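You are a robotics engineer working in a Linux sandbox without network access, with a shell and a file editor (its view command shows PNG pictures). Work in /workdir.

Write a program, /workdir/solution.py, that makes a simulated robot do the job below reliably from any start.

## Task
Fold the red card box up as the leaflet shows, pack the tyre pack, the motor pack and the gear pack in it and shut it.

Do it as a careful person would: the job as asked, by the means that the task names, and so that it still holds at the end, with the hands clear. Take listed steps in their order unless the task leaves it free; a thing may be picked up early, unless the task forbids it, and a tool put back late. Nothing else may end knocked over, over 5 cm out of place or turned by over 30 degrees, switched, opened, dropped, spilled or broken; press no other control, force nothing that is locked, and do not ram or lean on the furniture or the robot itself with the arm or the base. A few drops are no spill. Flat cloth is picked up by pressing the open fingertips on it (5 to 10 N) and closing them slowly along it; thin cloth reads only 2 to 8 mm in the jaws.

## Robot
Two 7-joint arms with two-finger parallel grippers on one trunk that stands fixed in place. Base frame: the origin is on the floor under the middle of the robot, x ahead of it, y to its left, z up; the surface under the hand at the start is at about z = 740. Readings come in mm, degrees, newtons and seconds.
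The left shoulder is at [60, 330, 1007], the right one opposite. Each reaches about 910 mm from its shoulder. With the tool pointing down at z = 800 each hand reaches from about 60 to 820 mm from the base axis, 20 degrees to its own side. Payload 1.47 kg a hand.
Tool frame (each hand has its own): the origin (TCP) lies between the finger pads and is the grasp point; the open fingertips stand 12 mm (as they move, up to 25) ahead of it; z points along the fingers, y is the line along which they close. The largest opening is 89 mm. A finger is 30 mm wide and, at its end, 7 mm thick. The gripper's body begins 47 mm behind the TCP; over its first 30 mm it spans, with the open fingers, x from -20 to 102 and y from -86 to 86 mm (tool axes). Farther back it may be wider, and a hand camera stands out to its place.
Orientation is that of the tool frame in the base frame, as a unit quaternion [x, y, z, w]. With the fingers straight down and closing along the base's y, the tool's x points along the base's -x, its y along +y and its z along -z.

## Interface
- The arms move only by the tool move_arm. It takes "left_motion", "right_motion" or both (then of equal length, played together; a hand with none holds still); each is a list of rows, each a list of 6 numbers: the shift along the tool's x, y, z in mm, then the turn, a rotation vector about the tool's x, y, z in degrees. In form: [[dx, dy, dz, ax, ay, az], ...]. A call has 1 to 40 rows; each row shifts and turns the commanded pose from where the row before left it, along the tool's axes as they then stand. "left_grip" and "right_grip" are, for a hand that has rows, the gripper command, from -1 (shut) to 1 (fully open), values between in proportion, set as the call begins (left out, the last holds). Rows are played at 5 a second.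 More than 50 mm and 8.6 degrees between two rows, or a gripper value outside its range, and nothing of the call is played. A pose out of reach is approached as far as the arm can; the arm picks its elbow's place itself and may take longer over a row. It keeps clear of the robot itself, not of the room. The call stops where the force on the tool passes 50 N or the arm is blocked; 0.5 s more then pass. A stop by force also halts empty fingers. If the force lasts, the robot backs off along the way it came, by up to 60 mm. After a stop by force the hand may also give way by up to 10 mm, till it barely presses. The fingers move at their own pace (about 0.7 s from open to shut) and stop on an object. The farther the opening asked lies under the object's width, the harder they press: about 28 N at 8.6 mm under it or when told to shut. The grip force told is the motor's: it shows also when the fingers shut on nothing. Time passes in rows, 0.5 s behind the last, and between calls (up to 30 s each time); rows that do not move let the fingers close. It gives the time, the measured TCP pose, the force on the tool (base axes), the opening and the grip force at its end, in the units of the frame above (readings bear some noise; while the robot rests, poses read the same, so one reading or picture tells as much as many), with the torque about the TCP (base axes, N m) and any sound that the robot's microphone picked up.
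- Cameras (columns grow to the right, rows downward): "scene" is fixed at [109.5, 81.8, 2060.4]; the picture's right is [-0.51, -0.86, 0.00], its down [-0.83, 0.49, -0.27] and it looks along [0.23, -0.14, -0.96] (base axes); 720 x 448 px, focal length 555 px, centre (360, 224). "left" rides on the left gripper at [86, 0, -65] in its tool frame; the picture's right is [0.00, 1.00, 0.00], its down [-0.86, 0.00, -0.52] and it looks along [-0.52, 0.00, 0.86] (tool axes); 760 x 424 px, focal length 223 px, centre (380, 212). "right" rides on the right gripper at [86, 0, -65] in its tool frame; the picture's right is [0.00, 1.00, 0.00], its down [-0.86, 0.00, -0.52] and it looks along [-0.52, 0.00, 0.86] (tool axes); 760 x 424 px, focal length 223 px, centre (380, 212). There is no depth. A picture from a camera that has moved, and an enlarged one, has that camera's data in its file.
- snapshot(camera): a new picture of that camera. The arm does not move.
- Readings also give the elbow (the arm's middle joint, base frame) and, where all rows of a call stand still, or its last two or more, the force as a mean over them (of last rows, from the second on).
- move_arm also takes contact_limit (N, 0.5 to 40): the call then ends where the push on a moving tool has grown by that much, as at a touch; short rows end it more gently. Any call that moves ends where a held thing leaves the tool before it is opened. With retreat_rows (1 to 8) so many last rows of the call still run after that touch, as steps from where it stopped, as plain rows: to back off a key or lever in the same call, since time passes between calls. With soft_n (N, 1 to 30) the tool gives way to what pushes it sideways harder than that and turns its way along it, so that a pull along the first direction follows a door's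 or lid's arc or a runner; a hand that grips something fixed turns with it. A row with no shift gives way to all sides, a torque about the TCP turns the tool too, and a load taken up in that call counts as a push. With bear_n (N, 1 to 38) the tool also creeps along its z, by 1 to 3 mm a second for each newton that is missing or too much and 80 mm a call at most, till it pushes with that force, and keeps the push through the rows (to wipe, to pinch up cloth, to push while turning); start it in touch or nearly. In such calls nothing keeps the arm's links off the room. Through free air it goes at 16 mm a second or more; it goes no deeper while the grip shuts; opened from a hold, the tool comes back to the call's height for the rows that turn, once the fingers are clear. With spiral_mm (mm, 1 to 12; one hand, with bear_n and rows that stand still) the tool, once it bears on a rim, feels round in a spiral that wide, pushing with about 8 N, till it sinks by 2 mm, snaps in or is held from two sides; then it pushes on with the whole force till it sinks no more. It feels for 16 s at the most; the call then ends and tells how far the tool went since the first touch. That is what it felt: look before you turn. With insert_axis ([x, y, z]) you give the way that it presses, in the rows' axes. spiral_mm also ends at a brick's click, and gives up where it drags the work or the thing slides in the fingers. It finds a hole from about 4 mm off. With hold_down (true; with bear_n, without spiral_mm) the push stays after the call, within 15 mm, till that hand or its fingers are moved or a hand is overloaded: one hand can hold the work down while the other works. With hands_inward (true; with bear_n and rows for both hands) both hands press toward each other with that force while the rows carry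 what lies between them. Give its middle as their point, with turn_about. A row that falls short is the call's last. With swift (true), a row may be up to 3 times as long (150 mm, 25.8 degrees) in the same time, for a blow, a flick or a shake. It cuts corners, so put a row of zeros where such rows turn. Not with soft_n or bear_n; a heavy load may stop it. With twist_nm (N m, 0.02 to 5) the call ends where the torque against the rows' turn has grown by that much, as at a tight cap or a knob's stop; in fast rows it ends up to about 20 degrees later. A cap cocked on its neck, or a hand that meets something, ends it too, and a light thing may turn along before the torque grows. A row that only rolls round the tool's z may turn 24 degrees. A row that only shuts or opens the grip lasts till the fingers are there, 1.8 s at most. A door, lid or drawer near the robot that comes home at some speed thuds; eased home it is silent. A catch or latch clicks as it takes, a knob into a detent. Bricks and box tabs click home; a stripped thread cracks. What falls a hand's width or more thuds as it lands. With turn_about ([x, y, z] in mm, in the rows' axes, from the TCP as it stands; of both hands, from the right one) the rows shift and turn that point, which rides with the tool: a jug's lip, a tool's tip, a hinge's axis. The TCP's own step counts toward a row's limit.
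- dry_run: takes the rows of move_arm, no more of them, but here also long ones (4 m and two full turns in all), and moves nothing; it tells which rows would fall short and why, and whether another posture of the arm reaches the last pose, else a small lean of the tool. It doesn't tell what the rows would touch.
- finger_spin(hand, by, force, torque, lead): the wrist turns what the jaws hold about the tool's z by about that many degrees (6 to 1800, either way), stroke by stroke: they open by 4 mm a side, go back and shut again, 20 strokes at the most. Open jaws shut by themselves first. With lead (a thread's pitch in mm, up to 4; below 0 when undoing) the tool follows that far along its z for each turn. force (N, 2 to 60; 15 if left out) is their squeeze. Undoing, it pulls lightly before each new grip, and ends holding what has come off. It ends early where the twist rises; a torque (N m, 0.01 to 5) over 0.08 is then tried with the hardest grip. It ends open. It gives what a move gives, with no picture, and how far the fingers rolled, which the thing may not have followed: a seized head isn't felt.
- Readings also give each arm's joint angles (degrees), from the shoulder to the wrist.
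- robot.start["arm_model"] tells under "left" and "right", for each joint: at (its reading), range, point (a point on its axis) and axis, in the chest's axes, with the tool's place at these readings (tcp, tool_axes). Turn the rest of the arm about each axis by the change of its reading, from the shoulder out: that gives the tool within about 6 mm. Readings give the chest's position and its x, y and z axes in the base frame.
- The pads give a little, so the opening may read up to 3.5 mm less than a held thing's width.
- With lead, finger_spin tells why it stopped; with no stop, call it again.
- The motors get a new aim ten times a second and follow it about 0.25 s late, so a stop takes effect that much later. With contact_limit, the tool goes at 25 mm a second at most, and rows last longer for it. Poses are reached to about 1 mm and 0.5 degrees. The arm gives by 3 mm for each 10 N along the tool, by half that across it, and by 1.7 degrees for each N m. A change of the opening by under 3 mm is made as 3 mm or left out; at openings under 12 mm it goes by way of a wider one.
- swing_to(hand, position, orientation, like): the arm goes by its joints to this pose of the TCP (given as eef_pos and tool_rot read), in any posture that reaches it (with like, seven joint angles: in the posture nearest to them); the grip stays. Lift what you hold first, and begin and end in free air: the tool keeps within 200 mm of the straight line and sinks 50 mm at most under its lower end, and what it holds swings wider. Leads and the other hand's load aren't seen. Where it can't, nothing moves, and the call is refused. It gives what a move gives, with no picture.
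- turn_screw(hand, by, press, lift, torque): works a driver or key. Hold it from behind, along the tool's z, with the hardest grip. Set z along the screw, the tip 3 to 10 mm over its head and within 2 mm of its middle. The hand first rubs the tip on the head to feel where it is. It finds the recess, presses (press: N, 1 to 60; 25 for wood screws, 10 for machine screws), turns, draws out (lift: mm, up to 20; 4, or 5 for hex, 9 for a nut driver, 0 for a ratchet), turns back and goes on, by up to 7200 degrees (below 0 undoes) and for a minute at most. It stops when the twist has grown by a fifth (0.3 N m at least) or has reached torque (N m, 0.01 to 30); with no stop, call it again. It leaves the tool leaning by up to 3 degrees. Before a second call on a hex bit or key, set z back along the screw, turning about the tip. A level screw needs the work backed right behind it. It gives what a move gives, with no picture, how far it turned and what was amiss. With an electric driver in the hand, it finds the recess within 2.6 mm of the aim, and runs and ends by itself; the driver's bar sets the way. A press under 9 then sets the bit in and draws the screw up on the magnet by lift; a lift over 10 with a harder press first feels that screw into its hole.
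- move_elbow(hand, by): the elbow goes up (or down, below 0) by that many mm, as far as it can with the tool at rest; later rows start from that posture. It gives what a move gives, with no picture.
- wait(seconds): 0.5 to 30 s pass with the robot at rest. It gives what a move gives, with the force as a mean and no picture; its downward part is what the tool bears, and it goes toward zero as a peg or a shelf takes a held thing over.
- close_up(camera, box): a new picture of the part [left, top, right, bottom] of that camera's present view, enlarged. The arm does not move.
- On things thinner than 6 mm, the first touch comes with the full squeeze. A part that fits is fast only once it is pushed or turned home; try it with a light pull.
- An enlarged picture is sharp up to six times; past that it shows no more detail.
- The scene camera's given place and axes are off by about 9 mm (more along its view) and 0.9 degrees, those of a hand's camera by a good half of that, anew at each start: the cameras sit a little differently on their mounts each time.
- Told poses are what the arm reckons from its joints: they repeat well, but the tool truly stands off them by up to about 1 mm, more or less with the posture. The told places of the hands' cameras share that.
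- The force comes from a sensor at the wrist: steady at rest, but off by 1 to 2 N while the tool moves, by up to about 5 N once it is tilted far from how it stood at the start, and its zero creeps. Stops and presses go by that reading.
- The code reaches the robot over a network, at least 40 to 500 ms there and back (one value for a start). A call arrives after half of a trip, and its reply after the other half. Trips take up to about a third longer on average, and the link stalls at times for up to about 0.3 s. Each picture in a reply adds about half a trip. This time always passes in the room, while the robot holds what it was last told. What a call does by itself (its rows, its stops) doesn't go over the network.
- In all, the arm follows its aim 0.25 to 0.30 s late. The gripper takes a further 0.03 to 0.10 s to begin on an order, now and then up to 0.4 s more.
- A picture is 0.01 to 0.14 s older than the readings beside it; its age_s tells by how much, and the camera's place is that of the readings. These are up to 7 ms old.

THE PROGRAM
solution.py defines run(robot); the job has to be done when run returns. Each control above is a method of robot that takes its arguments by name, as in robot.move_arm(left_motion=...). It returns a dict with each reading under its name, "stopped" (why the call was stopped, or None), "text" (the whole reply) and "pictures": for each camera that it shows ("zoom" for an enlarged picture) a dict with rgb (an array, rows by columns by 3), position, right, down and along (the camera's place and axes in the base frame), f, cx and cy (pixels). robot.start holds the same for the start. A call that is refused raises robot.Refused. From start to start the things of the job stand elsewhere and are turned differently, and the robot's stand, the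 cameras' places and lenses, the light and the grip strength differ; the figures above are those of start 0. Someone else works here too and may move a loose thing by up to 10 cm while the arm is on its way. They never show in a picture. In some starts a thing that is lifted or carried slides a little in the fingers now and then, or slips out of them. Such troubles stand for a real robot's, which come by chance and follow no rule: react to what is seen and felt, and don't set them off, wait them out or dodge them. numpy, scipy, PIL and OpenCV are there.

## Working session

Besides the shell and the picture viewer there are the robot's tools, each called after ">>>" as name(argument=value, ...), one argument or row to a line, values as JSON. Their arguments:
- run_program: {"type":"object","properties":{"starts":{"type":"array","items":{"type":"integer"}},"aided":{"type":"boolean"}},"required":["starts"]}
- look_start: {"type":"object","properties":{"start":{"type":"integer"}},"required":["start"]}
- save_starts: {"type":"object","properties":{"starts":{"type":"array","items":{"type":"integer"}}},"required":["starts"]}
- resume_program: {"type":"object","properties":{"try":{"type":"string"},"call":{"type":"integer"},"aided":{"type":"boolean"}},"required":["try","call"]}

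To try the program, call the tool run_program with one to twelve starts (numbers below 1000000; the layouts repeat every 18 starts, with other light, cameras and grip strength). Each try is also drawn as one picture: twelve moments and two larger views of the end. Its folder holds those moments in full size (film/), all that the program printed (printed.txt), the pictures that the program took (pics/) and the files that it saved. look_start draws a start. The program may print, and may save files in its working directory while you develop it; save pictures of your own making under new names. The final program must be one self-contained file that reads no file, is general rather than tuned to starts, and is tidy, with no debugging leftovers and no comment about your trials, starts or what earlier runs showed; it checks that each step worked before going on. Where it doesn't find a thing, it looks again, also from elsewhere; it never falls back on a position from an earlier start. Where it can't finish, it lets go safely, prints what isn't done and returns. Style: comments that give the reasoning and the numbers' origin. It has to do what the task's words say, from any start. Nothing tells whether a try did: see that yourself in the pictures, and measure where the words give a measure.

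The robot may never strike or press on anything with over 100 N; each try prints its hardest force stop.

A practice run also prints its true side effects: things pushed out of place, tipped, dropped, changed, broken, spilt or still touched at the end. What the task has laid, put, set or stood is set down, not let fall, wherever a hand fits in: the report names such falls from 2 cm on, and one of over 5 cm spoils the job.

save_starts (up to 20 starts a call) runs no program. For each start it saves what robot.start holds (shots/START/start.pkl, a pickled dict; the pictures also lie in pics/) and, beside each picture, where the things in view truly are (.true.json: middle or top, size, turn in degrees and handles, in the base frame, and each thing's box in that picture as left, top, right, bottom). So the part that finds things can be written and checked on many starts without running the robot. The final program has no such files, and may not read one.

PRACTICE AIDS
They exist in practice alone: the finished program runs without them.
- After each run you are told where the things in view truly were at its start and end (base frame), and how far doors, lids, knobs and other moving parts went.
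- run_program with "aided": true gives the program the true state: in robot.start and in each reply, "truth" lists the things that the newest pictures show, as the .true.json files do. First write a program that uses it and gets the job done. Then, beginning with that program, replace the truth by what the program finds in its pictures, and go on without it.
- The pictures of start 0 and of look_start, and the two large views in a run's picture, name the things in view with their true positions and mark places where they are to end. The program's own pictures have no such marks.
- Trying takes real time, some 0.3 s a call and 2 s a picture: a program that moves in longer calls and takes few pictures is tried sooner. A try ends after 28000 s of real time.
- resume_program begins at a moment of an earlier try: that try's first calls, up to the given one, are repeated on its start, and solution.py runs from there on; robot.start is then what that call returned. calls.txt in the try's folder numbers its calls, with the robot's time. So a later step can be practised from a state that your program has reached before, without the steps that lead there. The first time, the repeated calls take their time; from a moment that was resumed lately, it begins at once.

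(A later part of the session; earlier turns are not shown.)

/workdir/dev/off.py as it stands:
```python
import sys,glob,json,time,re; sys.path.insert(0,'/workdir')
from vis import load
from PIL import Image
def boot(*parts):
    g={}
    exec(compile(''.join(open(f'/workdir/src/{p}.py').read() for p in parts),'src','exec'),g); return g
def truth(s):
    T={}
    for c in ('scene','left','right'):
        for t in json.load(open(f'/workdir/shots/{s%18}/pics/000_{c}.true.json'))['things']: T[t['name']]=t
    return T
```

```bash
cd /workdir; cat src/b_vision.py; cat dev/debug.py
```

```text
# -------------------------------------------------------------------- vision

def sample(image, pixels):
    """The image's values at pixel positions (any shape, by 2); 0 outside it."""
    pixels = np.clip(pixels, -1e4, 1e4).astype(np.float32)
    values = cv2.remap(image, pixels.reshape(len(pixels), -1, 2), None, cv2.INTER_LINEAR)
    return values.reshape(pixels.shape[:-1] + image.shape[2:])


def fill(shape, polygons):
    mask = np.zeros(shape, np.uint8)
    for polygon in polygons:
        cv2.fillPoly(mask, [np.round(np.clip(polygon, -4e3, 4e3) * 8).astype(np.int32)], 1, shift=3)
    return mask


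class Camera:
    """What is learnt about a hand's camera during the survey."""

    def __init__(self):
        self.error = np.zeros(6)        # shift and turn from its told place and axes
        self.table_hue = np.zeros(2)    # log(R / G) and log(B / G) of the bare table


class View:
    """A picture from a hand's camera."""

    def __init__(self, picture, camera):
        self.camera = camera
        axes = np.column_stack([picture[key] for key in ("right", "down", "along")])
        self.told = Pose(np.array(picture["position"], float), axes)
        self.focal, self.centre = picture["f"], vec(picture["cx"], picture["cy"]) - 0.5
        self.rgb = cv2.GaussianBlur(np.asarray(picture["rgb"], np.float32), (0, 0), 0.7)
        red, green, blue = cv2.split(self.rgb)
        self.shape = red.shape
        self.redness = red - green
        # (R - G) / (R + G) is near 0.5 on the card, also in shade, and under 0.2 on wood.
        self.card = (self.redness > 0.26 * (red + green) + 6).astype(np.float32)
        # The black fingers tell nothing of what lies behind them.
        self.dark = ((self.rgb.max(2) < 70) & (self.card == 0)).astype(np.float32)
        self.vote = 2 * self.card - 1 + self.dark
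        self.hue = np.log(np.dstack([red + 4, blue + 4]) / (green + 4)[..., None])

    @property
    def eye(self):
        return self.told.position + self.told.axes @ self.camera.error[:3]

    def project(self, points):
        local = (points - self.eye) @ (self.told.axes @ turn(self.camera.error[3:]))
        return self.centre + self.focal * local[..., :2] / np.maximum(local[..., 2:], 1)

    def on_table(self, pixel, height):
        """The point at this height over the table that a pixel shows."""
        axes = self.told.axes @ turn(self.camera.error[3:])
        ray = axes @ np.r_[(pixel - self.centre) / self.focal, 1]
        return self.eye + ray * (TABLE + height - self.eye[2]) / min(ray[2], -1e-3)

    def tints(self):
        """How much redder and how much bluer than the table each pixel is."""
        return cv2.split((self.hue - self.camera.table_hue).astype(np.float32))

    def silhouette(self, box):
        return fill(self.shape, [self.project(PANELS[name].outline @ rotation.T + shift)
                                 for name, (rotation, shift) in box.faces(self.eye).items()])

    def rim(self, box, part="rim"):
        """Pixels of points all round the panels; one mm along or out of the rim if asked."""
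        return self.project(np.vstack([
            (PANELS[name].rim + (0 if part == "rim" else getattr(PANELS[name], part)))
            @ rotation.T + shift for name, (rotation, shift) in box.faces(self.eye).items()]))

    def broadside(self, box):
        """Which of the rim's points are on a panel that is not seen edge on; such a
        panel shows only its brown cut edge."""
        rays = [(self.eye - PANELS[name].rim @ rotation.T - shift, rotation[:, 2])
                for name, (rotation, shift) in box.placements().items()]
        return np.concatenate([abs(ray @ normal) > 0.15 * norm(ray, axis=1) for ray, normal in rays])

    def match(self, box, reach):
        """Pair the rim's points on the box's silhouette with the nearest edge of red
        within `reach` pixels. Returns their indices, their normals, the edges' pixels,
        and how many such points lay in plain view."""
        pixels = self.rim(box)
        along = self.rim(box, "tangents") - pixels
        normals = along[:, ::-1] * (1, -1) / (norm(along, axis=1)[:, None] + 1e-9)
        normals *= np.sign(np.sum(normals * (self.rim(box, "outward") - pixels), 1))[:, None]
        covered = cv2.morphologyEx(self.silhouette(box), cv2.MORPH_CLOSE, np.ones((5, 5)))
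        free = (1 - covered) * (1 - self.dark)
        beyond = pixels[:, None] + normals[:, None] * vec(3, 5)[:, None]
        index = np.flatnonzero((sample(free, beyond).min(1) > 0.6) & self.broadside(box))
        if not len(index):
            return index, normals[index], pixels[index], 0
        steps = np.arange(-reach - 3, reach + 3.1, 0.5)
        rays = pixels[index, None] + normals[index, None] * steps[:, None]
        redness, card, dark = (sample(image, rays) for image in (self.redness, self.card, self.dark))
        # An edge has red 3 pixels before it, and neither red nor a finger 3 pixels after.
        drop = (redness[:, 4:-8] - redness[:, 8:-4]) * (card[:, :-12] > 0.5)
        drop *= card[:, 12:] + dark[:, 12:] < 0.5
        best = np.argmax(drop / (1 + (steps[6:-6] / reach) ** 2), axis=1)
        rows = np.arange(len(index))
        found = drop[rows, best] > 12
        # Its exact place is the centre of the fall in redness.
        around = best[:, None] + np.arange(1, 12)
        fall = np.maximum(-np.diff(redness[rows[:, None], around], axis=1), 0) ** 2 + 1e-9
        offset = np.sum(fall * (steps[around[:, :-1]] + 0.25), 1) / fall.sum(1)
        edges = pixels[index] + normals[index] * offset[:, None]
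        return index[found], normals[index[found]], edges[found], len(index)


PLACE = {"x": 10, "y": 10, "yaw": 5}


def fit_box(views, box, free, cameras=(), reaches=(10, 6, 4, 3)):
    """Adjust the box's free values, {name: how far off it may be}, and any cameras'
    errors, till its silhouette lies on the edges of red. Returns the box and the
    share of its visible outline that fits within 1.5 pixels."""
    names = list(free)
    prior = np.r_[[box[name] for name in names], np.zeros(6 * len(cameras))]
    spread = np.r_[list(free.values()), [5, 5, 5, 0.5, 0.5, 0.5] * len(cameras)]
    values = np.concatenate([prior[:len(names)]] + [camera.error for camera in cameras])

    def apply(values):
        for camera, error in zip(cameras, values[len(names):].reshape(-1, 6)):
            camera.error = error
        return box.changed(dict(zip(names, values)))

    def misfit(values):
        trial = apply(values)
        return np.concatenate([np.sum((view.rim(trial)[index] - edges) * normals, 1)
                               for view, (index, normals, edges, _) in zip(views, matches)])

    for reach in reaches:
        matches = [view.match(apply(values), reach) for view in views]
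        residual = misfit(values)
        slopes = np.column_stack([(misfit(values + 0.05 * unit) - residual) / 0.05
                                  for unit in np.eye(len(values))])
        step = np.zeros(len(values))
        for scale in np.linspace(reach, reach / 5, 6):    # ever less weight on outliers
            weighted = slopes.T / (1 + ((residual + slopes @ step) / scale) ** 2)
            step = np.linalg.solve(weighted @ slopes + np.diag(spread ** -2.0),
                                   (prior - values) / spread ** 2 - weighted @ residual)
        values = values + step
    fitting = np.sum(np.abs(misfit(values)) < 1.5)
    return apply(values), fitting / max(40, sum(match[3] for match in matches))


# The table as a grid of cells, wide enough for all that the arms can reach.
CELL = 4.0
GRID = np.stack(np.meshgrid(np.arange(100, 900, CELL), np.arange(-600, 600, CELL), TABLE,
                            indexing="ij"), -1)[:, :, 0]


def cells(points):
    """(column, row) in the grid."""
    return ((points - GRID[0, 0]) / CELL)[..., 1::-1]


def search_box(views, box, yaws):
    """The place and turn at which the box's silhouette covers the most red and the
    least else, seen on the table's plane."""
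    votes = sum(sample(view.vote, view.project(GRID + CARD * UP)) for view in views)
    votes = np.pad(votes / len(views), 70)
    eye, best = np.mean([view.eye for view in views], 0), (-np.inf, box)
    for yaw in yaws:
        trial, shadows = box.changed({"yaw": yaw}), []
        for name, (rotation, shift) in trial.placements().items():
            rays = PANELS[name].outline @ rotation.T + shift - eye
            shadow = eye + rays * (TABLE + CARD - eye[2]) / rays[:, 2:]
            shadows.append(cells(shadow) - cells(trial.frame().origin) + 70)
        scores = cv2.matchTemplate(votes, fill((141, 141), shadows).astype(np.float32), cv2.TM_CCORR)
        if scores.max() > best[0]:
            x, y, _ = GRID[np.unravel_index(scores.argmax(), scores.shape)]
            best = scores.max(), trial.changed({"x": x, "y": y})
    return best[1]


def search_angle(views, box, name, angles):
    """The box with that panel at the angle whose silhouette covers the most red."""
    return max((box.changed({name: angle}) for angle in angles),
               key=lambda trial: sum(np.sum(view.vote * view.silhouette(trial)) for view in views))


def grown(mask, distance):
    """A mask of cells, widened by a distance."""
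    return cv2.distanceTransform((mask == 0).astype(np.uint8), cv2.DIST_L2, 5) * CELL <= distance


def area(frame, left, right, near, far):
    """The cells of a rectangle in a frame."""
    corners = [(left, near, 0), (right, near, 0), (right, far, 0), (left, far, 0)]
    return fill(GRID.shape[:2], [cells(frame.point(corners))]) > 0


def footprint(box):
    """The cells under the box."""
    return fill(GRID.shape[:2], [cells(PANELS[name].outline @ rotation.T + shift)
                                 for name, (rotation, shift) in box.placements().items()]) > 0


def map_table(views, box):
    """(top, bare): the cells of the table's top, and those of them that some view
    shows empty or that lie under the blank."""
    blank = grown(footprint(box), 8)
    ring = grown(blank, 25) & ~blank
    for camera in {view.camera for view in views}:
        hues = np.vstack([sample(view.hue, view.project(GRID[ring]))
                          for view in views if view.camera is camera])
        camera.table_hue = np.median(hues[hues.any(1)], 0)
    seen = agreed = 0
    for view in views:
        # The floor is redder by 0.12 or more, the leaflets are bluer by 0.15.
        redder, bluer = (cv2.blur(tint, (5, 5)) for tint in view.tints())
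        same = (abs(redder) < 0.045) & (abs(bluer) < 0.07)
        pixels = view.project(GRID)
        clear = sample(1 - view.dark, pixels) > 0.99
        seen, agreed = seen + clear, agreed + clear * sample(same.astype(np.float32), pixels)
    bare = grown(~grown(agreed <= 0.4 * seen, 8), 8)
    # Patches of the wall have the table's hue too, so each straight edge of the
    # table is put where most rows of cells end.
    x, y = GRID[..., 0], GRID[..., 1]
    known = bare | blank
    rows, columns = known.sum(1) > 50, known.sum(0) > 50
    top = x >= np.median(np.where(known, x, np.inf).min(0)[columns])
    top &= y >= np.median(np.where(known, y, np.inf).min(1)[rows])
    top &= y <= np.median(np.where(known, y, -np.inf).max(1)[rows])
    return top, top & (bare | grown(blank, 6))


# The packs in the order of the task, with their measured sizes.
PACK_SIZES = {"tyre": (56, 44, 22), "motor": (50, 30, 24), "gear": (48, 28, 20)}


class Pack(namedtuple("Pack", "name x y yaw size")):
    """A pack on the table. It is gripped across its first size, which lies along the yaw."""

    def crosswise(self):
        length, width, height = self.size
        return self._replace(yaw=self.yaw + 90, size=(width, length, height))

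    def like(self, other):
        """The same pack, described with the yaw and the order of sizes nearest to another's."""
        pack = self.crosswise() if other.size[0] < other.size[1] else self
        return pack._replace(yaw=other.yaw + wrap(pack.yaw - other.yaw, 180))

    def distance(self, other):
        return np.hypot(self.x - other.x, self.y - other.y)

    def frame(self):
        return Frame(self.x, self.y, self.yaw)

    def footprint(self, margin=0):
        length, width = vec(*self.size[:2]) / 2 + margin
        return area(self.frame(), -length, length, -width, width)

    def corners(self):
        return self.frame().point(np.array(list(product((-.5, .5), (-.5, .5), (0, 1)))) * self.size)


def pack_colour(view, name):
    """The pixels of a pack's colour. Gloss pales it, so the limits lie near the
    table's hue; they keep out the wooden floor, the card and the black fingers."""
    redder, bluer = view.tints()
    if name == "tyre":
        return bluer < -0.15 - 2 * np.maximum(redder, 0)
    if name == "motor":
        return (redder < -0.09) & (bluer < 0.03 - redder)
    return (bluer > 0.3) & (redder < -0.08) & (view.rgb[..., 2] > 45)


def pack_blobs(view, name):
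    """Convex outlines of all patches of the pack's colour, with their white labels."""
    redder, bluer = view.tints()
    colour = pack_colour(view, name)
    green = view.rgb[..., 1]
    glossy = green > 1.18 * cv2.medianBlur(green.astype(np.uint8), 121)
    white = ((bluer > 0.08) | glossy) & (redder < 0.1) & (view.rgb.max(2) > 55)
    joined = cv2.morphologyEx((colour | white).astype(np.uint8), cv2.MORPH_OPEN, np.ones((3, 3)))
    joined = cv2.morphologyEx(joined, cv2.MORPH_CLOSE, np.ones((5, 5))) & (view.card == 0)
    count, labels, stats, _ = cv2.connectedComponentsWithStats(joined)
    coloured = np.bincount(labels[colour], minlength=count)
    for label in np.flatnonzero(coloured > 15 + 0.06 * stats[:, 4]):
        left, top, width, height, _ = stats[label]
        if min(left, top) > 0 and left + width < view.shape[1] and top + height < view.shape[0]:
            yield cv2.convexHull(cv2.findNonZero((labels == label).astype(np.uint8)))[:, 0]


def see_packs(view, name):
    """[(misfit in mm, pack)] for each patch whose outline is that of this pack."""
    size = PACK_SIZES[name]
    directions = np.array([heading(angle)[:2] for angle in range(0, 360, 15)]).T
    found = []
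    for hull in pack_blobs(view, name):
        middle = view.on_table(hull.mean(0), size[2] / 2)
        scale = (middle - view.eye) @ view.told.axes[:, 2] / view.focal    # mm per pixel
        extent = (hull @ directions).max(0)

        def misfit(values):
            outline = view.project(Pack(name, *values[:3], size).corners())
            # The fourth value lets blur widen the patch, by about a pixel.
            return np.r_[(outline @ directions).max(0) + values[3] - extent, values[3]] * scale

        guesses = [np.r_[middle[:2], yaw, 0] for yaw in range(0, 180, 15)]
        guesses.sort(key=lambda guess: np.abs(misfit(guess)).mean())
        if np.abs(misfit(guesses[0])).mean() < 9:
            fit = min((least_squares(misfit, guess, loss="soft_l1", max_nfev=15)
                       for guess in guesses[:3]), key=lambda result: result.cost)
            if np.abs(fit.fun).mean() < 1.6 and abs(fit.fun[-1]) < 4:
                found.append((np.abs(fit.fun).mean(), Pack(name, *fit.x[:3], size)))
    return found




# ======================= development only
import time as _time, sys as _sys, traceback as _tb
np.set_printoptions(precision=1, suppress=True, linewidth=200)
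_T = {}; _N = [0]; _run = run
_NAMES = {'front wall':'front','wall top':'top','inner wall':'inner','back wall':'back','lid flap':'flap','left lid wing':'left wing','right lid wing':'right wing'}
def _short(n): return ''.join(w[0].upper() if w in ('left','right') else w[:2] if ' ' in n else w[:4] for w in n.split())
class _Spy:
    def __init__(s, r): s._r = r; s.start = r.start; s.Refused = r.Refused; s._note(r.start)
    def _note(s, r):
        for t in r.get('truth') or []:
            n = t['name'].replace('red card box ', ''); _T[_NAMES.get(n, n)] = t; t['call'] = _N[0]
        if r.get('heard'): _log('    heard', r['heard'])
        if r.get('stopped') and 'as was asked' not in r['stopped']: _log('    stop', r['stopped'][:90])
        s.t = r.get('time', getattr(s, 't', 0))
    def __getattr__(s, k):
        def f(**kw):
            if _N[0] >= _STOP[0]: raise KeyError('stop')
            _N[0] += 1; r = getattr(s._r, k)(**kw); s._note(r); _trace(k, kw, r); return r
        return f
_LOG = []; _TR = []; _LAST = {}
def _trace(k, kw, r):
    if 'left_eef_pos' not in r: return
    o = '%d %s %s' % (_N[0], k[:5], kw.get('hand', ''.join(h[0] for h in ('left', 'right') if h + '_motion' in kw))[:1])
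    for h in ('left', 'right'):
        p, f = vec(*r[h + '_eef_pos']) - TABLE * UP, vec(*r[h + '_ft_force'])
        if h + '_motion' in kw or kw.get('hand') == h or norm(f) > 4: o += ' %s%s F%s g%.1f' % (h[0].upper(), p, f, r[h + '_finger_gap'])
    for n, t in _T.items():
        v = round(t['now']) if 'now' in t else (round(t['centre'][0]), round(t['centre'][1]), round(t['yaw']), round(t.get('tilt', 0))) if 'pack' in n or n == 'red card box' else None
        if v is not None and _LAST.get(n, 0) != v: o += ' %s=%s' % (_short(n), v); _LAST[n] = v
    _TR.append(o.replace('[ ', '[').replace('  ', ' ').replace('  ', ' ') + (' STOP' if r.get('stopped') else ''))
def _log(*a):
    _LOG.append('[%d] ' % _N[0] + ' '.join(str(x) for x in a))
def _cmp(box, full=True):
    o = '%.0f %.0f %.0f' % (box['x'], box['y'], box['yaw']); t = _T.get('red card box')
    if t:
        c = Frame(*t['centre'][:2], t['yaw']).point((0, HALF_Y * (cos(t['tilt']) - 1), 0))
        o += ' err %s' % vec(box['x'] - c[0], box['y'] - c[1], wrap(box['yaw'] - t['yaw']))
    if full:
        for n in PANELS:
            tv = t['tilt'] if n == 'floor' and t else _T.get(n, {}).get('now')
            if tv is not None and n == 'back': tv -= t['tilt']
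            if n in box or (tv and abs(tv) > 3): o += ' %s=%.0f' % (_short(n), box[n]) + ('' if tv is None or abs(tv - box[n]) < 2.5 else '(%.0f)' % tv)
    return o
def _wrap(cls, name, after=None, before=None):
    f = getattr(cls, name) if cls else globals()[name]
    def g(*a, **k):
        if before: before(*a, **k)
        r = f(*a, **k)
        if after: after(r, *a, **k)
        return r
    if cls: setattr(cls, name, g)
    else: globals()[name] = g
_Q = [0]
_wrap(None, 'fit_box', lambda r, *a, **k: _Q.__setitem__(0, r[1]) or (r[1] < .62 and _log('    poor fit %.2f' % r[1], _cmp(r[0], False))))
_wrap(Bench, 'look', lambda r, s, *a: _log('  look q%.2f' % _Q[0], _cmp(s.box)))
_wrap(Bench, 'recheck', lambda r, s, *a: _log('  recheck q%.2f' % _Q[0], _cmp(s.box, False)))
_wrap(Bench, 'attempt', before=lambda s, n, *a, **k: None)
_wrap(Bench, 'survey', lambda r, s: _log('survey', _cmp(s.box), [(n, round(p.x), round(p.y)) for n, p in s.packs.items()]))
_wrap(Bench, 'choose_spot', lambda r, *a: _log('spot', dict(r)))
def _pk(r, s, arm, cam, pack):
    name = pack.name
    t = _T.get(name + ' pack'); _log('  took', name, arm.hand, 'gap', arm.gap, vec(r.x, r.y, r.yaw), 'err', t and vec(r.x - t['centre'][0], r.y - t['centre'][1], wrap(r.yaw - t['yaw'], 180)))
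_wrap(Bench, 'take', _pk)
def _cr(r, s, arm, cam, pack, goal, *a):
    name = pack.name
    t = _T.get(name + ' pack'); _log('  put', name, vec(goal.x, goal.y, goal.yaw), 'true', t and (t['centre'], t['yaw'], t['tilt']))
_wrap(Bench, 'carry', _cr)
_wrap(Arm, 'press', lambda r, s, *a: _log('  press', s.hand, s.force, 'z', round(s.pose.position[2] - TABLE, 1)))
_print = print
def print(*a): _log('!!', *a); _print(*a)
_STOP = [10 ** 6]; _FROM = [None]; _UNTIL = [None]
import pickle as _pk_, base64 as _b64, zlib as _z
def _dump(job, name):
    d = {k: v for k, v in job.__dict__.items() if k not in ('right', 'left', 'arms', 'packs', 'robot')}
    d = {k: ('Box', dict(v)) if isinstance(v, Box) else v for k, v in d.items()}
    arms = {a.hand: dict(chain={k: tuple(v) if k == 'tool' else v for k, v in a.chain.__dict__.items()}, cam=a.camera.__dict__, aim=tuple(a.aim)) for a in job.arms.values()}
    open('state_%03d.b64' % _N[0], 'w').write(_b64.b64encode(_z.compress(_pk_.dumps((name, _N[0], d, {n: tuple(p) for n, p in job.packs.items()}, arms)))).decode())
_steps = Job.steps
def _steps2(job):
    skip = None
    if _FROM[0]:
        skip, _N[0], d, packs, arms = _pk_.loads(_z.decompress(_b64.b64decode(_FROM[0])))
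        job.__dict__.update({k: Box(v[1]) if isinstance(v, tuple) and v[:1] == ('Box',) else v for k, v in d.items()})
        job.packs = {n: Pack(*p) for n, p in packs.items()}
        for a in job.arms.values():
            t = arms[a.hand]; a.chain.__dict__.update(t['chain']); a.chain.tool = Pose(*a.chain.tool); a.camera.__dict__.update(t['cam']); a.aim = Pose(*t['aim'])
    for name, f in _steps(job):
        if name == _UNTIL[0]: return
        if skip and name != skip: continue
        skip = None
        yield name, lambda name=name, f=f: (_dump(job, name), _log('==', name), f())
Job.steps = _steps2
_chain = Chain.__init__
Chain.__init__ = lambda s, st, h: None if _FROM[0] else _chain(s, st, h)
def run(robot):
    spy = _Spy(robot)
    try: _run(spy)
    except Exception: _log(_tb.format_exc()); _print(_tb.format_exc()[-150:])
    _log('end t=%.0f' % spy.t, 'FINAL', ' '.join('%s=%.0f' % (_short(n), t['now']) for n, t in _T.items() if 'now' in t and n in ('lid', 'back', 'flap', 'front', 'inner'))); open('trace.txt', 'w').write('\n'.join(_TR) + '\n'); open('log.txt', 'w').write('\n'.join(_LOG) + '\n')
```

```bash
cd /workdir; ls runs | tail -12; cat runs/045_start22/log.txt | cut -c1-170
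```

```text
044_start0
044_start12
044_start6
044_start9
045_start19
045_start20
045_start21
045_start22
045_start25
045_start26
045_start32
045_start33
[0] == find the blank and the packs
[14] survey 383 140 229 err [0.5 0.  0.5] [('tyre', 282, -54), ('motor', 514, 349), ('gear', 575, 270)]
[14] spot {'x': 368, 'y': 0, 'yaw': -90}
[14] spot {'x': 316, 'y': 0, 'yaw': -90}
[21]   took tyre right gap 55.2 [283.9 -54.5  32.1] err [ 0.9 -1.5  0.1]
[28]   put tyre [ 284. -208.    0.] true ([284.0, -207.0, 751.0], 0.0, 0)
[28] == fold the sides
[33]   press left [-1.3 -2.3 29. ] z 25.3
[34]   recheck q0.90 383 140 229 err [-0.4 -0.   0.5]
[60]   look q0.99 384 141 229 err [ 0.3  0.1 -0.4] Rsi=87 Rfrea=-18 Rbaea=-19
[62]   recheck q0.98 384 142 229 err [ 0.5  0.6 -0.4]
[75]   look q0.94 368 -1 270 err [ 1.   0.4 -0.1] Rsi=88 Rfrea=-19 Rbaea=-19
[80]   press right [-1.3 -0.3 30.8] z 26.3
[81]   recheck q0.81 368 0 270 err [-0.3  1.  -0. ]
[108]   look q0.89 366 -2 270 err [ 0.3 -0.1  0.1] Rsi=88 Rfrea=-19 Rbaea=-19 Lsi=87 Lfrea=-21 Lbaea=-21
[108] == fold the right front ear
[114]   press left [-0.3 -0.4 24.7] z 30.1
[115]   recheck q0.86 367 -3 270 err [-0.   0.1  0. ]
[133]   look q0.87 366 -2 270 err [0.3 0.4 0.1] Rsi=87 Rfrea=86 Rbaea=-19 Lsi=88 Lfrea=-20 Lbaea=-20
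[133] == fold the left front ear
[138]   press right [-2.1 -0.6 23.9] z 30.1
[139]   recheck q0.83 367 -1 270 err [0.6 0.3 0. ]
[157]   look q0.83 366 -1 270 err [0.2 0.4 0.1] Rsi=87 Rfrea=85 Rbaea=-19 Lsi=88 Lfrea=86 Lbaea=-21
[157] == start the front wall
[159]   recheck q0.97 366 -1 270 err [0.5 0.  0.1]
[174]   look q0.84 367 -2 270 err [ 1.  -0.3  0.1] fron=21 Rsi=88 Rfrea=85 Rbaea=-19 Lsi=88 Lfrea=86 Lbaea=-21
[174] == lock the front wall
[179]   press left [-2.  -0.4 25.5] z 30.1
[180]   recheck q0.73 368 -3 270 err [-0.4  0.3 -0.2]
[188]     stop stopped in row 5 (right hand): the held thing left the tool; the commanded pose is now the
[197]     heard click, click
[209]   look q0.66 368 -2 270 err [ 1.  -0.5  0.1] fron=86(89) top=96(81) inne=114(98) Rsi=91 Rfrea=85(90) Rbaea=-19 Lsi=89 Lfrea=85(90) Lbaea=-20
[209] == fold the right back ear
[214]   press left [-0.5 -1.5 23.7] z 30.0
[215]   recheck q0.83 368 -2 270 err [ 1.5 -0.1 -0. ]
[233]   look q0.70 368 -2 270 err [ 1.  -1.2  0.4] fron=89 top=80 inne=99 Rsi=91 Rfrea=85(90) Rbaea=86 Lsi=89 Lfrea=85(90) Lbaea=-20
[233] == fold the left back ear
[238]   press right [-1.2 -0.3 24.2] z 30.1
[239]   recheck q0.86 368 -1 270 err [0.4 0.3 0. ]
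[257]   look q0.74 368 -1 270 err [ 0.2 -0.3  0.2] fron=89 top=80 inne=99 Rsi=91 Rfrea=85(90) Rbaea=86 Lsi=87 Lfrea=85(90) Lbaea=85
[257] == fold the back wall
[259]   recheck q0.77 368 -2 270 err [-0.4 -0.6  0.1]
[274]   look q0.85 318 -0 270 err [ 1.4 -0.1 -0.2] floo=44 fron=89 top=80 inne=99 back=0 Rsi=91 Rfrea=84(90) Rbaea=86 Lsi=88 Lfrea=82(90) Lbaea=85
[274] == fold the flap
[279]   press left [-0.5  0.  34.6] z 23.8
[280]   recheck q0.89 318 0 270 err [ 0.7  0.3 -0.4]
[304]   look q0.93 317 5 269 err [ 1.5 -0.4 -0.2] floo=41 fron=89 top=80 inne=99 back=0 flap=46(49) Rsi=89 Rfrea=84(90) Rbaea=86 Lsi=87 Lfrea=83(90) Lbaea=85
[304] == fold the right wing
[309]   press left [-0.4 -1.3 34.8] z 25.0
[310]   recheck q0.82 316 4 269 err [-0.2 -1.1 -0.2]
[337]   look q0.90 315 6 269 err [ 0.2 -0.3 -0.1] floo=41 fron=89 top=80 inne=99 back=0 flap=45(49) Rsi=90 Rfrea=83(90) Rbaea=86 Rwi=96 Lsi=87 Lfrea=82(90) Lbaea=85
[337] == fold the left wing
[342]   press right [-2.1  0.5 35.6] z 24.9
[343]   recheck q0.65 314 7 269 err [-1.2  0.4 -0.1]
[370]   look q0.82 314 6 269 err [-0.2  0.4 -0.2] floo=41 fron=89 top=80 inne=99 back=0 flap=46(49) Rsi=90 Rfrea=83(90) Rbaea=86 Rwi=97 Lsi=87 Lfrea=82(90) Lbaea=85 Lwi=9
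[370] == stand the box up
[372]   recheck q0.73 314 5 269 err [ 0.4 -0.  -0.2]
[385]   look q0.76 368 -1 270 err [ 0.5 -0.8  0.3] floo=0 fron=89 top=80 inne=99 back=41 flap=46(49) Rsi=91 Rfrea=78(90) Rbaea=85 Rwi=96 Lsi=88 Lfrea=80(90) Lbaea=84 Lwi=
[385] == put the tyre pack in
[391]   took tyre right gap 55.2 [ 284.2 -208.4    0.3] err [ 0.2 -1.4  0.3]
[402]   put tyre [369.7 -42.8 360.3] true ([370.0, -41.0, 754.0], 0.0, 0)
[408]   look q0.72 368 -0 270 err [ 0.2 -1.3  0.3] floo=0 fron=89 top=80 inne=99 back=41 flap=46 Rsi=91 Rfrea=78(90) Rbaea=85 Rwi=97 Lsi=87 Lfrea=80(90) Lbaea=83 Lwi=96
[408] == put the motor pack in
[414]   took motor left gap 50.0 [514.  348.2  86.5] err [ 0.  -0.8  0.5]
[425]   put motor [370.2   5.7 360.3] true ([371.0, 6.0, 755.0], 0.0, 0)
[431]   look q0.74 368 0 270 err [-0.   0.2  0.4] floo=0 fron=89 top=80 inne=99 back=41 flap=46(49) Rsi=90 Rfrea=78(90) Rbaea=85 Rwi=96 Lsi=87 Lfrea=80(90) Lbaea=82(86) L
[431] == put the gear pack in
[437]   took gear left gap 48.3 [576.1 268.2  25.1] err [ 1.1 -2.8  1.1]
[448]   put gear [369.6  48.2 360.4] true ([370.0, 52.0, 753.0], 180.0, 0)
[454]   look q0.71 368 1 270 err [0.2 1.  0.2] floo=0 fron=89 top=80 inne=99 back=41 flap=47 Rsi=90 Rfrea=78(90) Rbaea=85 Rwi=96 Lsi=88 Lfrea=79(90) Lbaea=82(86) Lwi=96
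[454] == shut the lid
[457]   recheck q0.75 368 1 270 err [ 0.   0.6 -0. ]
[460]   press right [-0.5  0.3 11.6] z 65.0
[479]     stop stopped in row 4 (right hand): the held thing left the tool; the commanded pose is now the
[486]     stop stopped in row 3 (right hand): the held thing left the tool; the commanded pose is now the
[493]   look q0.77 354 -2 270 err [ 0.2 -0.5  0.1] floo=0 fron=89 top=80(95) inne=99(85) back=83 lid=82(79) flap=90(87) Rsi=89 Rfrea=79(90) Rbaea=85(89) Rwi=97 Lsi=88 Lfr
[493] !! Stopped: shutting the lid did not work. Not done: shut the lid.
[493] end t=1014 FINAL lid=79 flap=87 back=85 inne=85 fron=89
```

```bash
cd /workdir; awk '$1>=455' runs/045_start22/trace.txt | cut -c1-220; echo; awk '$1>=(N)' N=$(grep -a 'shut the lid' runs/045_start21/log.txt | head -1 | tr -d '[]' | cut -d' ' -f1) runs/045_start21/trace.txt | cut -c1-220
```

```text
455 swing l L[584. 36.2 189.4] F[0.7 0. -0.2] g88.8
456 swing r R[295.2 -28.7 189.8] F[0.7 -0.2 0.2] g88.8
458 move_ r R[295.5 -29.6 78.7] F[0.4 0.4 -0.2] g0.0
459 move_ r R[296.3 -28.4 65.2] F[-1.1 -3.8 12.4] g0.0 recabo=(369, 1, -90, 0) typa=(370, -41, 0, 0) gepa=(371, 52, 179, 0) fron=90
460 move_ r R[295.9 -28.5 65. ] F[-0.5 0.3 11.6] g0.0 typa=(371, -41, 0, 0) fron=89
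461 move_ l L[583.2 36.9 105.1] F[0.7 0.1 -0.2] g0.0 R[295.9 -28.5 65. ] F[-0.6 0.4 11.4] g0.0
462 move_ l L[459.7 36.4 159.9] F[1.6 0.1 0. ] g0.0 R[295.7 -28.6 64.9] F[-1.1 0.3 11.5] g0.0 lid=5 Rbaea=89 Lbaea=89
463 move_ l L[382.4 36.1 104.7] F[1.1 0.4 0.9] g0.0 R[295.8 -28.6 64.9] F[-0.7 0.3 11.4] g0.0 gepa=(371, 52, 180, 0) lid=57 back=91 Lbaea=90
464 move_ r R[294.2 -31.7 87.9] F[-0.8 -0.6 -0.8] g0.0 recabo=(369, 1, -89, 0) typa=(371, -42, 1, 0) mopa=(371, 6, 1, 0) gepa=(370, 52, -180, 0) lid=56 flap=33
465 move_ r R[254. -31.4 138.7] F[0.9 -0.1 0. ] g0.0 recabo=(367, 1, -89, 0) typa=(370, -41, 1, 0) mopa=(370, 6, 1, 0) gepa=(369, 52, -180, 0) flap=38
466 swing r R[308.3 -24.5 174.9] F[1.4 -0.2 0.1] g0.0 typa=(370, -41, 2, 0) mopa=(369, 6, 2, 0) gepa=(368, 52, -179, 0) Rwi=96
467 move_ r R[307.2 -24.4 144.4] F[1.2 -0.5 0.5] g23.9
468 move_ r R[307. -24.4 122.6] F[1.5 -0.4 1.7] g23.9 mopa=(370, 6, 2, 0) lid=58 flap=56 back=90
469 move_ l L[468.5 -24. 56.2] F[0.7 0. -0.3] g69.9 Rbaea=90
470 move_ l L[445.6 -24.3 56.4] F[2. 0.2 0.3] g70.3 typa=(369, -41, 1, 0) mopa=(369, 6, 1, 0) gepa=(368, 52, -180, 0) flap=57 back=91
471 move_ r R[305.1 -24.1 114.2] F[0.1 0. 1.1] g23.9 lid=62 flap=62
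472 move_ r R[305.8 -24.2 107.9] F[-1.2 1.1 2.4] g23.9 lid=64 flap=70
473 move_ r R[307.4 -24.5 100.3] F[-1.8 1.4 2. ] g23.9 recabo=(368, 0, -89, 0) typa=(370, -42, 1, 0) mopa=(370, 6, 1, 0) gepa=(369, 52, -180, 0) lid=67 flap=79 back=90
474 move_ r L[446.5 -24.2 56. ] F[4.7 -1.4 -1.3] g70.3 R[308.8 -24.1 94.2] F[-2.7 1.2 2.2] g24.4 recabo=(368, 1, -89, 0) lid=70 flap=86
475 move_ r L[446.7 -24.2 56.1] F[4.9 -1.7 -1.3] g70.3 R[311. -24.2 90.6] F[-2.8 1.5 1.6] g24.4 typa=(370, -41, 1, 0) lid=71 flap=94
476 move_ r L[447.1 -24.1 56.2] F[5.5 -1.6 -1.6] g70.3 R[310.4 -24.2 85. ] F[-3.9 1. 5. ] g23.9 mopa=(371, 6, 1, 0) gepa=(370, 52, -180, 0) lid=74
477 move_ r L[447.5 -23.9 56.2] F[6.2 -1.7 -2. ] g70.3 R[309.3 -24. 82.2] F[-5.4 -0.3 8.3] g25.6 recabo=(369, 1, -89, 0) typa=(371, -41, 1, 0) back=89 Lbaea=89
478 move_ r L[448. -24. 56.3] F[7.2 -1.8 -2.3] g70.3 R[309.8 -23.8 81.4] F[-5.5 -2.5 14. ] g27.3 lid=75 flap=93 Rbaea=89 back=88
479 move_ r R[311.4 -23.4 86. ] F[0.6 0. 1.9] g23.9 recabo=(365, 1, -90, 0) typa=(366, -41, 1, 0) mopa=(367, 6, 1, 0) gepa=(366, 53, 180, 0) lid=79 flap=87 back=85 inne=97 top=82 STOP
480 move_ r R[313.7 -23. 87.9] F[-3.2 -5.9 20.6] g25.2 inne=96 top=83
481 move_ l L[484.3 -23.8 168.6] F[0.7 0.1 -0.5] g70.3 R[313.8 -22.8 87.8] F[-2.9 -5.3 20.5] g25.2 mopa=(367, 7, 1, 0) Lwi=95 inne=94 top=85
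482 move_ l L[484.3 -22.9 189.3] F[0.6 0.1 -0.4] g70.3 R[313.8 -22.8 87.7] F[-2.7 -5.2 20. ] g25.2
483 swing l L[340.1 380. 284.6] F[0.6 0.3 -0.5] g70.3 R[313.9 -22.6 87.7] F[-2. -4.2 19.2] g25.2 recabo=(365, 2, -90, 0) typa=(367, -41, 1, 0)
484 move_ r R[328.9 -20.1 88. ] F[ 1.6 -10.7 43. ] g31.5 recabo=(362, 4, -89, 0) typa=(364, -38, 1, 0) mopa=(364, 9, 1, 0) gepa=(363, 56, -180, 0) lid=80 inne=85 top=95
485 wait R[328.7 -19.3 88. ] F[1.5 -7.9 42.5] g31.5 recabo=(362, 5, -89, 0) typa=(363, -37, 1, 0) mopa=(364, 10, 1, 0) gepa=(363, 56, 180, 0) flap=88
486 move_ r R[319.5 -23.6 141.8] F[-1.2 -0.3 0.1] g23.9 recabo=(354, -1, -90, 0) typa=(355, -43, 0, 0) mopa=(356, 4, 1, 0) gepa=(356, 50, 179, 0) lid=79 flap=87 STOP
487 move_ r R[319.9 -24.8 190.2] F[-1.2 -0.3 0. ] g24.8
488 swing r R[396.4 14.1 235.6] F[-0.9 -0.2 0. ] g24.8 Lsi=90
489 move_ r R[396.1 14.1 235.6] F[-1. -0.1 0.1] g88.4
491 swing r R[396.3 -144.2 197.8] F[-0.7 0.7 0.6] g88.4
493 swing r R[340.2 -380.8 285. ] F[-1.1 0.2 0.2] g88.4

475 swing l L[340.3 380.3 284.3] F[-0.7 -0.6 -0.4] g88.8
476 swing l L[681. 32.8 189.9] F[-0.1 -0.5 -0.2] g88.8
477 swing r R[392. -32.9 190.5] F[0.2 -0.1 0.4] g88.8
479 move_ r R[392.2 -32.8 78.8] F[-0.2 0. -0.3] g0.0
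480 move_ r R[393.6 -32.6 65.1] F[-2. -4. 12.6] g0.0 recabo=(466, 0, -90, 0) typa=(467, -41, 0, 0) mopa=(467, 6, 180, 0) fron=90
481 move_ r R[392.7 -32.4 64.8] F[-0.8 -0.9 12.2] g0.0 fron=89
482 move_ l L[680.7 33. 103.6] F[0.1 -0.5 -0.6] g0.0 R[392.7 -32.3 64.8] F[-0.7 -0.6 11.7] g0.0 gepa=(467, 49, 180, 0)
483 move_ l L[556.5 33. 160.3] F[0.6 -0.3 -0.1] g0.0 R[392.4 -32.3 64.7] F[-1.2 -0.8 12.1] g0.0 Rbaea=89 lid=5
484 move_ l L[479.1 32.3 105.4] F[1.1 -0.7 0.2] g0.0 R[392.4 -32.2 64.7] F[-1.2 -0.6 12.1] g0.0 lid=57 Lbaea=90
485 move_ r R[390.7 -34.8 87.9] F[-1.5 0.3 0. ] g0.0 recabo=(466, 1, -89, 0) typa=(468, -41, 1, 0) mopa=(467, 6, -179, 0) gepa=(466, 49, -179, 0) back=91 lid=56 flap=37
486 move_ r R[351.1 -35.5 137.9] F[0.1 -0.1 0. ] g0.0 recabo=(464, 1, -88, 0) typa=(467, -41, 2, 0) mopa=(465, 7, -178, 0) gepa=(464, 49, -179, 0) flap=40
487 swing r R[404.2 -25.9 174.2] F[-0.2 0.2 -0.1] g0.0 gepa=(464, 49, -178, 0)
488 move_ r R[403.2 -26.2 144.3] F[-0.2 0.2 -0.1] g24.0 typa=(466, -41, 2, 0) mopa=(464, 7, -178, 0) gepa=(463, 49, -178, 0)
489 move_ r R[401.8 -25.8 122.8] F[-0.3 -0.1 0.8] g24.0 lid=58 flap=55
490 move_ l L[562.8 -27.1 56.5] F[0. -0.8 -0.1] g70.0 typa=(467, -41, 2, 0) Rbaea=90 back=90 flap=56
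491 move_ l L[541.1 -26.7 57.2] F[1.2 -0.6 -0.2] g70.4 recabo=(462, 1, -89, 0) typa=(464, -41, 1, 0) mopa=(462, 7, -179, 0) gepa=(462, 49, -179, 0) back=91 lid=57 flap=60
492 move_ r R[400.6 -26.1 114.6] F[-1.5 -0.4 0.8] g24.0 lid=60 flap=66
493 move_ r R[401.1 -25.3 107.3] F[-2.2 0.9 1.2] g24.0 typa=(464, -40, 0, 0) mopa=(463, 7, -180, 0) gepa=(463, 50, -180, 0) back=90 lid=63 flap=73
494 move_ r R[402.8 -25.6 100.6] F[-3.4 1.8 1.4] g24.0 recabo=(463, 1, -89, 0) typa=(464, -41, 0, 0) gepa=(463, 49, -180, 0) back=91 lid=65 flap=83
495 move_ r R[404.3 -25.7 94.7] F[-4.4 2.1 1.3] g24.4 back=90 lid=67 flap=92
496 move_ r L[541.2 -26.9 57. ] F[3.6 -2.1 -1.4] g70.4 R[406. -25.3 90.1] F[-4.4 1.3 1.7] g24.4 recabo=(463, 1, -90, 0) gepa=(463, 50, -180, 0) lid=69 flap=98
497 move_ r L[541.4 -26.8 57.1] F[4.1 -2.2 -1.5] g70.4 R[405.7 -25.8 84.2] F[-4.8 1.8 1. ] g24.4 recabo=(463, 1, -89, 0) mopa=(464, 7, -180, 0) lid=72
498 move_ r L[541.4 -26.9 57.2] F[3.7 -2.3 -1.2] g70.4 R[405.1 -26.1 80.2] F[-4.2 1.4 1. ] g24.4 typa=(465, -41, 0, 0) gepa=(463, 49, -180, 0) lid=74 flap=99
499 move_ r L[541.5 -26.8 57.3] F[4. -2. -1.2] g70.4 R[405.3 -26.1 76.2] F[-4.9 0.9 0.7] g24.4 gepa=(464, 50, -180, 0) lid=76
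500 move_ r R[408.4 -26. 81.4] F[-0.2 -0.4 2.3] g24.0 recabo=(459, 1, -90, 0) typa=(459, -41, -1, 0) mopa=(459, 6, 179, 0) gepa=(460, 49, 179, 0) Rbaea=89 back=86 lid=82 Lbaea=89 flap=91
501 move_ l L[578.4 -26.2 168.9] F[-0.2 -0.3 -0.6] g70.0 recabo=(458, 0, -90, 0) lid=83 Lwi=96
502 move_ l L[578.4 -26.7 190. ] F[-0.3 0.2 0.1] g70.0
503 swing l L[339.3 379.9 284.4] F[0. -0.6 -0.1] g70.0
504 move_ r R[414.9 -25.7 69.4] F[-2. -1.9 7.5] g24.0 recabo=(458, 1, -91, 0) typa=(458, -41, -1, 0) mopa=(458, 6, 179, 0) gepa=(459, 49, 179, 0) back=87 Rwi=95 lid=93 flap=86
505 wait R[415.2 -25.5 69.4] F[-1.4 -1.4 7.1] g24.0 recabo=(458, 1, -90, 0) typa=(459, -41, -1, 0) mopa=(459, 7, 179, 0)
506 move_ r R[414.8 -26.3 189.9] F[0.2 0.2 -0.5] g24.0
507 swing r R[491.5 11.8 235.9] F[-0.6 0. -0.3] g24.0
508 move_ r R[491.5 11.6 236.1] F[-0.6 0.3 0. ] g88.8
510 swing r R[491.5 -146.2 197.7] F[-0.3 0.5 -0.1] g88.8
512 swing r R[339.8 -380.6 284.4] F[-0.3 0. -0.4] g88.8
```

```bash
cd /workdir; head -12 runs/045_start33/log.txt | cut -c1-170; tail -8 runs/045_start33/log.txt | cut -c1-170; cat dev/ov.py; cat dev/t7.py; ls dev shots
```

```text
[0] == find the blank and the packs
[14] survey 428 132 260 err [-0.9 -0.4 -0.2] [('tyre', 465, -50), ('motor', 706, 341), ('gear', 560, 385)]
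[14] spot {'x': 512, 'y': -36, 'yaw': -90}
[14] spot {'x': 334, 'y': 60, 'yaw': -90}
[20]   took tyre left gap 55.1 [463.8 -53.1 159. ] err [-1.2 -4.1  0. ]
[27]   put tyre [604. 272.   0.] true ([603.0, 275.0, 751.0], 180.0, 0)
[27] == fold the sides
[33]   press left [ 0.4 -1.1 28.3] z 25.3
[34]   recheck q0.91 428 132 260 err [-0.5 -0.1 -0.3]
[61]   look q0.93 429 133 260 err [-0.2 -0.3 -0.2] Rsi=88 Rfrea=-18 Rbaea=-18
[63]   recheck q0.95 429 133 260 err [-0.2  0.3 -0.2]
[76]   look q0.94 511 -37 270 err [-0.6 -0.6  0.1] Rsi=88 Rfrea=-18 Rbaea=-17
[476]   took gear left gap 48.1 [557.4 382.1  85.7] err [-0.6  0.1 -0.3]
[487]   put gear [513.9  10.4 360.3] true ([514.0, 10.0, 753.0], -180.0, 0)
[493]   look q0.73 512 -37 270 err [ 0.1 -1.1  0.2] floo=0 fron=89 top=80 inne=99 back=40 flap=47 Rsi=91 Rfrea=84(90) Rbaea=86 Rwi=95 Lsi=87 Lfrea=79(90) Lbaea=83 Lwi=96
[493] == shut the lid
[493] !! shutting the lid: the left hand cannot reach its place
[498]   look q0.80 512 -37 270 err [ 0.2 -0.6  0.3] floo=0 fron=89 top=80 inne=99 back=38(41) lid=3(-0) flap=48 Rsi=91 Rfrea=83(90) Rbaea=85 Rwi=94 Lsi=89 Lfrea=80(90) Lb
[498] !! Stopped: shutting the lid did not work. Not done: shut the lid.
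[498] end t=1015 FINAL inne=98 fron=89 back=41 lid=-0 flap=49
from off import *
globals().update(boot('a_base','b_model','b_vision','c_arms','d_moves','e_job'))
np.set_printoptions(precision=1,suppress=True,linewidth=200)
def calibrate(run):
    fs=[f for f in sorted(glob.glob(f'/workdir/runs/{run}/pics/*.png')) if '/000_' not in f]
    cams={'left':Camera(),'right':Camera()}
    V=lambda f: View(load(f),cams['left' if 'left' in f.split('/')[-1] else 'right'])
    views=[V(f) for f in fs[:6]]
    box=search_box(views,Box(x=450,y=0),range(0,360,4)); box,q=fit_box(views,box,PLACE,list(cams.values()),(10,8,6,4,3,3))
    map_table(views,box)
    return lambda n: V([f for f in fs if f.split('/')[-1].startswith('%03d'%n)][0]),box
def overlay(view,box,scale=2,pad=40):
    im=cv2.resize(np.clip(view.rgb,0,255).astype('u1'),None,fx=scale,fy=scale,interpolation=cv2.INTER_CUBIC); P=[]
    for name,(R,t) in box.faces(view.eye).items():
        p=(view.project(PANELS[name].outline@R.T+t)+.5)*scale; P.append(p); cv2.polylines(im,[np.round(p*8).astype('i4')],True,(0,255,255),1,cv2.LINE_AA,3)
    P=np.vstack(P); a=np.clip(P.min(0)-pad,0,None).astype(int); b=(P.max(0)+pad).astype(int)
    return im[a[1]:b[1],a[0]:b[0]]
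def sheet(ims,out='/workdir/pics/a.png',cols=None):
    cols=cols or len(ims); h=max(i.shape[0] for i in ims); w=max(i.shape[1] for i in ims)
    ims=[np.pad(i,((0,h-i.shape[0]),(0,w-i.shape[1]),(0,0))) for i in ims]; ims+=[ims[0]*0]*(-len(ims)%cols)
    Image.fromarray(np.vstack([np.hstack(ims[i:i+cols]) for i in range(0,len(ims),cols)])).save(out)

def pic_after(run,call):
    "picture numbers are not call numbers: the k-th snapshot call is the k-th picture"
    calls=[int(l.split()[0]) for l in open(f'/workdir/runs/{run}/calls.txt') if 'snapshot' in l]
    fs=[f for f in sorted(glob.glob(f'/workdir/runs/{run}/pics/*.png'),key=lambda f:int(f.split('/')[-1].split('_')[0])) if '/000_' not in f]
    return int(fs[[c>=call for c in calls].index(True)].split('/')[-1].split('_')[0])
from off import *
import pickle
globals().update(boot('a_base','b_model','b_vision','c_arms','d_moves','e_job'))
np.set_printoptions(precision=0,suppress=True,linewidth=200)
ims=[]
for s in range(12):
    class R: start=pickle.load(open(f'shots/{s}/start.pkl','rb'))
    J=Job(R); F=iter([f for f in sorted(glob.glob(f'runs/036_start{s}/pics/*.png')) if '/000_' not in f]); o=[]
    J.overview=lambda arm,*a: View(load(next(F)),arm.camera)
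    def carry(arm,cam,pk,goal): name=pk.name; o.append('%s:%s%.0f'%(name[0]+"x"*(pk.size[0]<pk.size[1]),arm.hand[0],np.hypot(goal.x-J.packs[name].x,goal.y-J.packs[name].y))); J.packs[name]=goal
    J.carry=carry; J.fold_side=lambda side,w,c,h: o.append(('side',side,w.hand,c,h)); t=time.time()
    J.prepare(); J.fold_first_side()
    print(s,list(J.spot.values())[:2],list(J.lid_spot.values())[:2],o,'%.1f'%(time.time()-t))
    im=np.dstack([J.top*90+footprint(J.box)*100,J.bare*100+J.reserved*60,np.any([p.footprint() for p in J.packs.values()],0)*255]).astype('u1'); ims.append(im[::-1,::-1])
Image.fromarray(np.vstack([np.hstack(ims[i:i+4]) for i in (0,4,8)])).save('pics/a.png')
dev:
am5.py
debug.py
e1.py
e10.py
e2.py
e3.py
e4.py
e5.py
e6.py
e7.py
e8.py
e9.py
kin.py
lib0.py
lib1.py
off.py
ov.py
s1.py
steps.py
t1.py
t2.py
t3.py
t4.py
t5.py
t6.py
t7.py
t8.py
t9.py

shots:
0
1
10
11
12
13
14
15
16
17
2
3
4
5
6
7
8
9
```

```bash
cd /workdir; grep -a -n "stop\|poor\|q0\.[0-5]" runs/045_start32/log.txt | cut -c1-200; awk '$1>=350 && $1<=364' runs/045_start32/trace.txt | cut -c1-200
```

```text
24:[155]     poor fit 0.58 381 -1 270 err [-1.4  0.  -0.4]
25:[155]   recheck q0.58 381 -1 270 err [-1.4  0.  -0.4]
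33:[205]     stop stopped in row 4 (right hand): the held thing left the tool; the commanded pose is now the
34:[207]     stop stopped in row 4 (right hand): the held thing left the tool; the commanded pose is now the
35:[208]     stop stopped in row 3 (right hand): the held thing left the tool; the commanded pose is now the
36:[209]     stop stopped in row 2 (right hand): the held thing left the tool; the commanded pose is now the
37:[210]     stop stopped in row 1 (right hand): the held thing left the tool; the commanded pose is now the
38:[211]     stop stopped in row 1 (right hand): the held thing left the tool; the commanded pose is now the
39:[212]     stop stopped in row 1 (right hand): the held thing left the tool; the commanded pose is now the
40:[213]     stop stopped in row 1 (right hand): the held thing left the tool; the commanded pose is now the
41:[214]     stop stopped in row 1 (right hand): the held thing left the tool; the commanded pose is now the
42:[215]     stop stopped in row 1 (right hand): the held thing left the tool; the commanded pose is now the
43:[217]     stop stopped in row 5 (right hand): the held thing left the tool; the commanded pose is now the
45:[236]     poor fit 0.61 381 -2 270 err [-0.1  0.6 -0.4]
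63:[343]     poor fit 0.57 349 -4 269 err [-2.2 -0.6  0.1]
64:[343]   recheck q0.57 349 -4 269 err [-2.2 -0.6  0.1]
65:[359]     stop stopped in row 5 (left hand): the force on the tool passed its limit at 50 N (the readings
76:[439]     poor fit 0.59 346 -2 268 err [1.2 0.4 0.5]
77:[439]   recheck q0.59 346 -2 268 err [1.2 0.4 0.5]
92:[524]     poor fit 0.58 379 2 270 err [-1.   0.7  0.2]
93:[524]   recheck q0.58 379 2 270 err [-1.   0.7  0.2]
350 move_ r L[481.7 9.8 23.3] F[-0.6 0.6 34.9] g0.0 R[561.9 -28.2 28.1] F[3.1 -0.4 3. ] g34.4 flap=67
351 move_ r L[481.6 9.8 23.5] F[-1.7 1.2 37.3] g0.0 R[554.5 -28.8 30.5] F[6.4 1.2 -5.6] g35.2 flap=79 lid=1
352 move_ r L[481.6 9.8 23.3] F[-1.2 1.1 36.7] g0.0 R[590.5 -28.3 33. ] F[0. 0.8 0.5] g34.0 flap=51 lid=0
353 move_ r L[481.6 9.8 23.3] F[-1. 0.9 36.3] g0.0 R[590.5 -27.8 28. ] F[0.7 0.5 1.7] g34.0 flap=49
354 move_ r L[481.7 9.8 23.3] F[-1. 0.8 36.3] g0.0 R[578. -27.7 27.9] F[2.1 -0.7 3.7] g34.0
355 move_ r L[481.7 9.8 23.3] F[-1.1 0.8 36.2] g0.0 R[571.6 -27.2 28. ] F[2.4 0.5 3.4] g34.4
356 move_ r L[481.7 9.8 23.3] F[-1.2 1. 36.3] g0.0 R[566.3 -27.6 28.3] F[3.3 0.1 3.4] g34.4 flap=59
357 move_ r L[481.7 9.8 23.3] F[-1.1 0.9 36.5] g0.0 R[561. -27.3 28. ] F[3.2 -0.5 3.4] g34.4 flap=69
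358 move_ r L[481.6 9.8 23.6] F[-1.9 1.5 37.2] g0.0 R[554.1 -27.7 30. ] F[8.5 3.1 -6.5] g35.6 flap=79 lid=1
359 move_ r R[552.8 -29.3 44.3] F[2.9 0.5 1.4] g34.4 recabo=(360, -3, -92, 39) flap=80 lid=0 Lsi=88 STOP
360 move_ r R[611.1 -27.7 73. ] F[0. 0.3 0.3] g34.0 flap=52
361 move_ r R[611.9 -28. 192. ] F[0.1 0.7 0.3] g34.0
362 move_ l L[480.6 10.9 53.4] F[0.4 -0.1 0. ] g0.0
363 move_ l L[480.2 10.6 190. ] F[0.6 -0.1 -0.3] g0.0
364 swing l L[339.8 380.1 284.7] F[0.2 0.3 -0.2] g0.0
```

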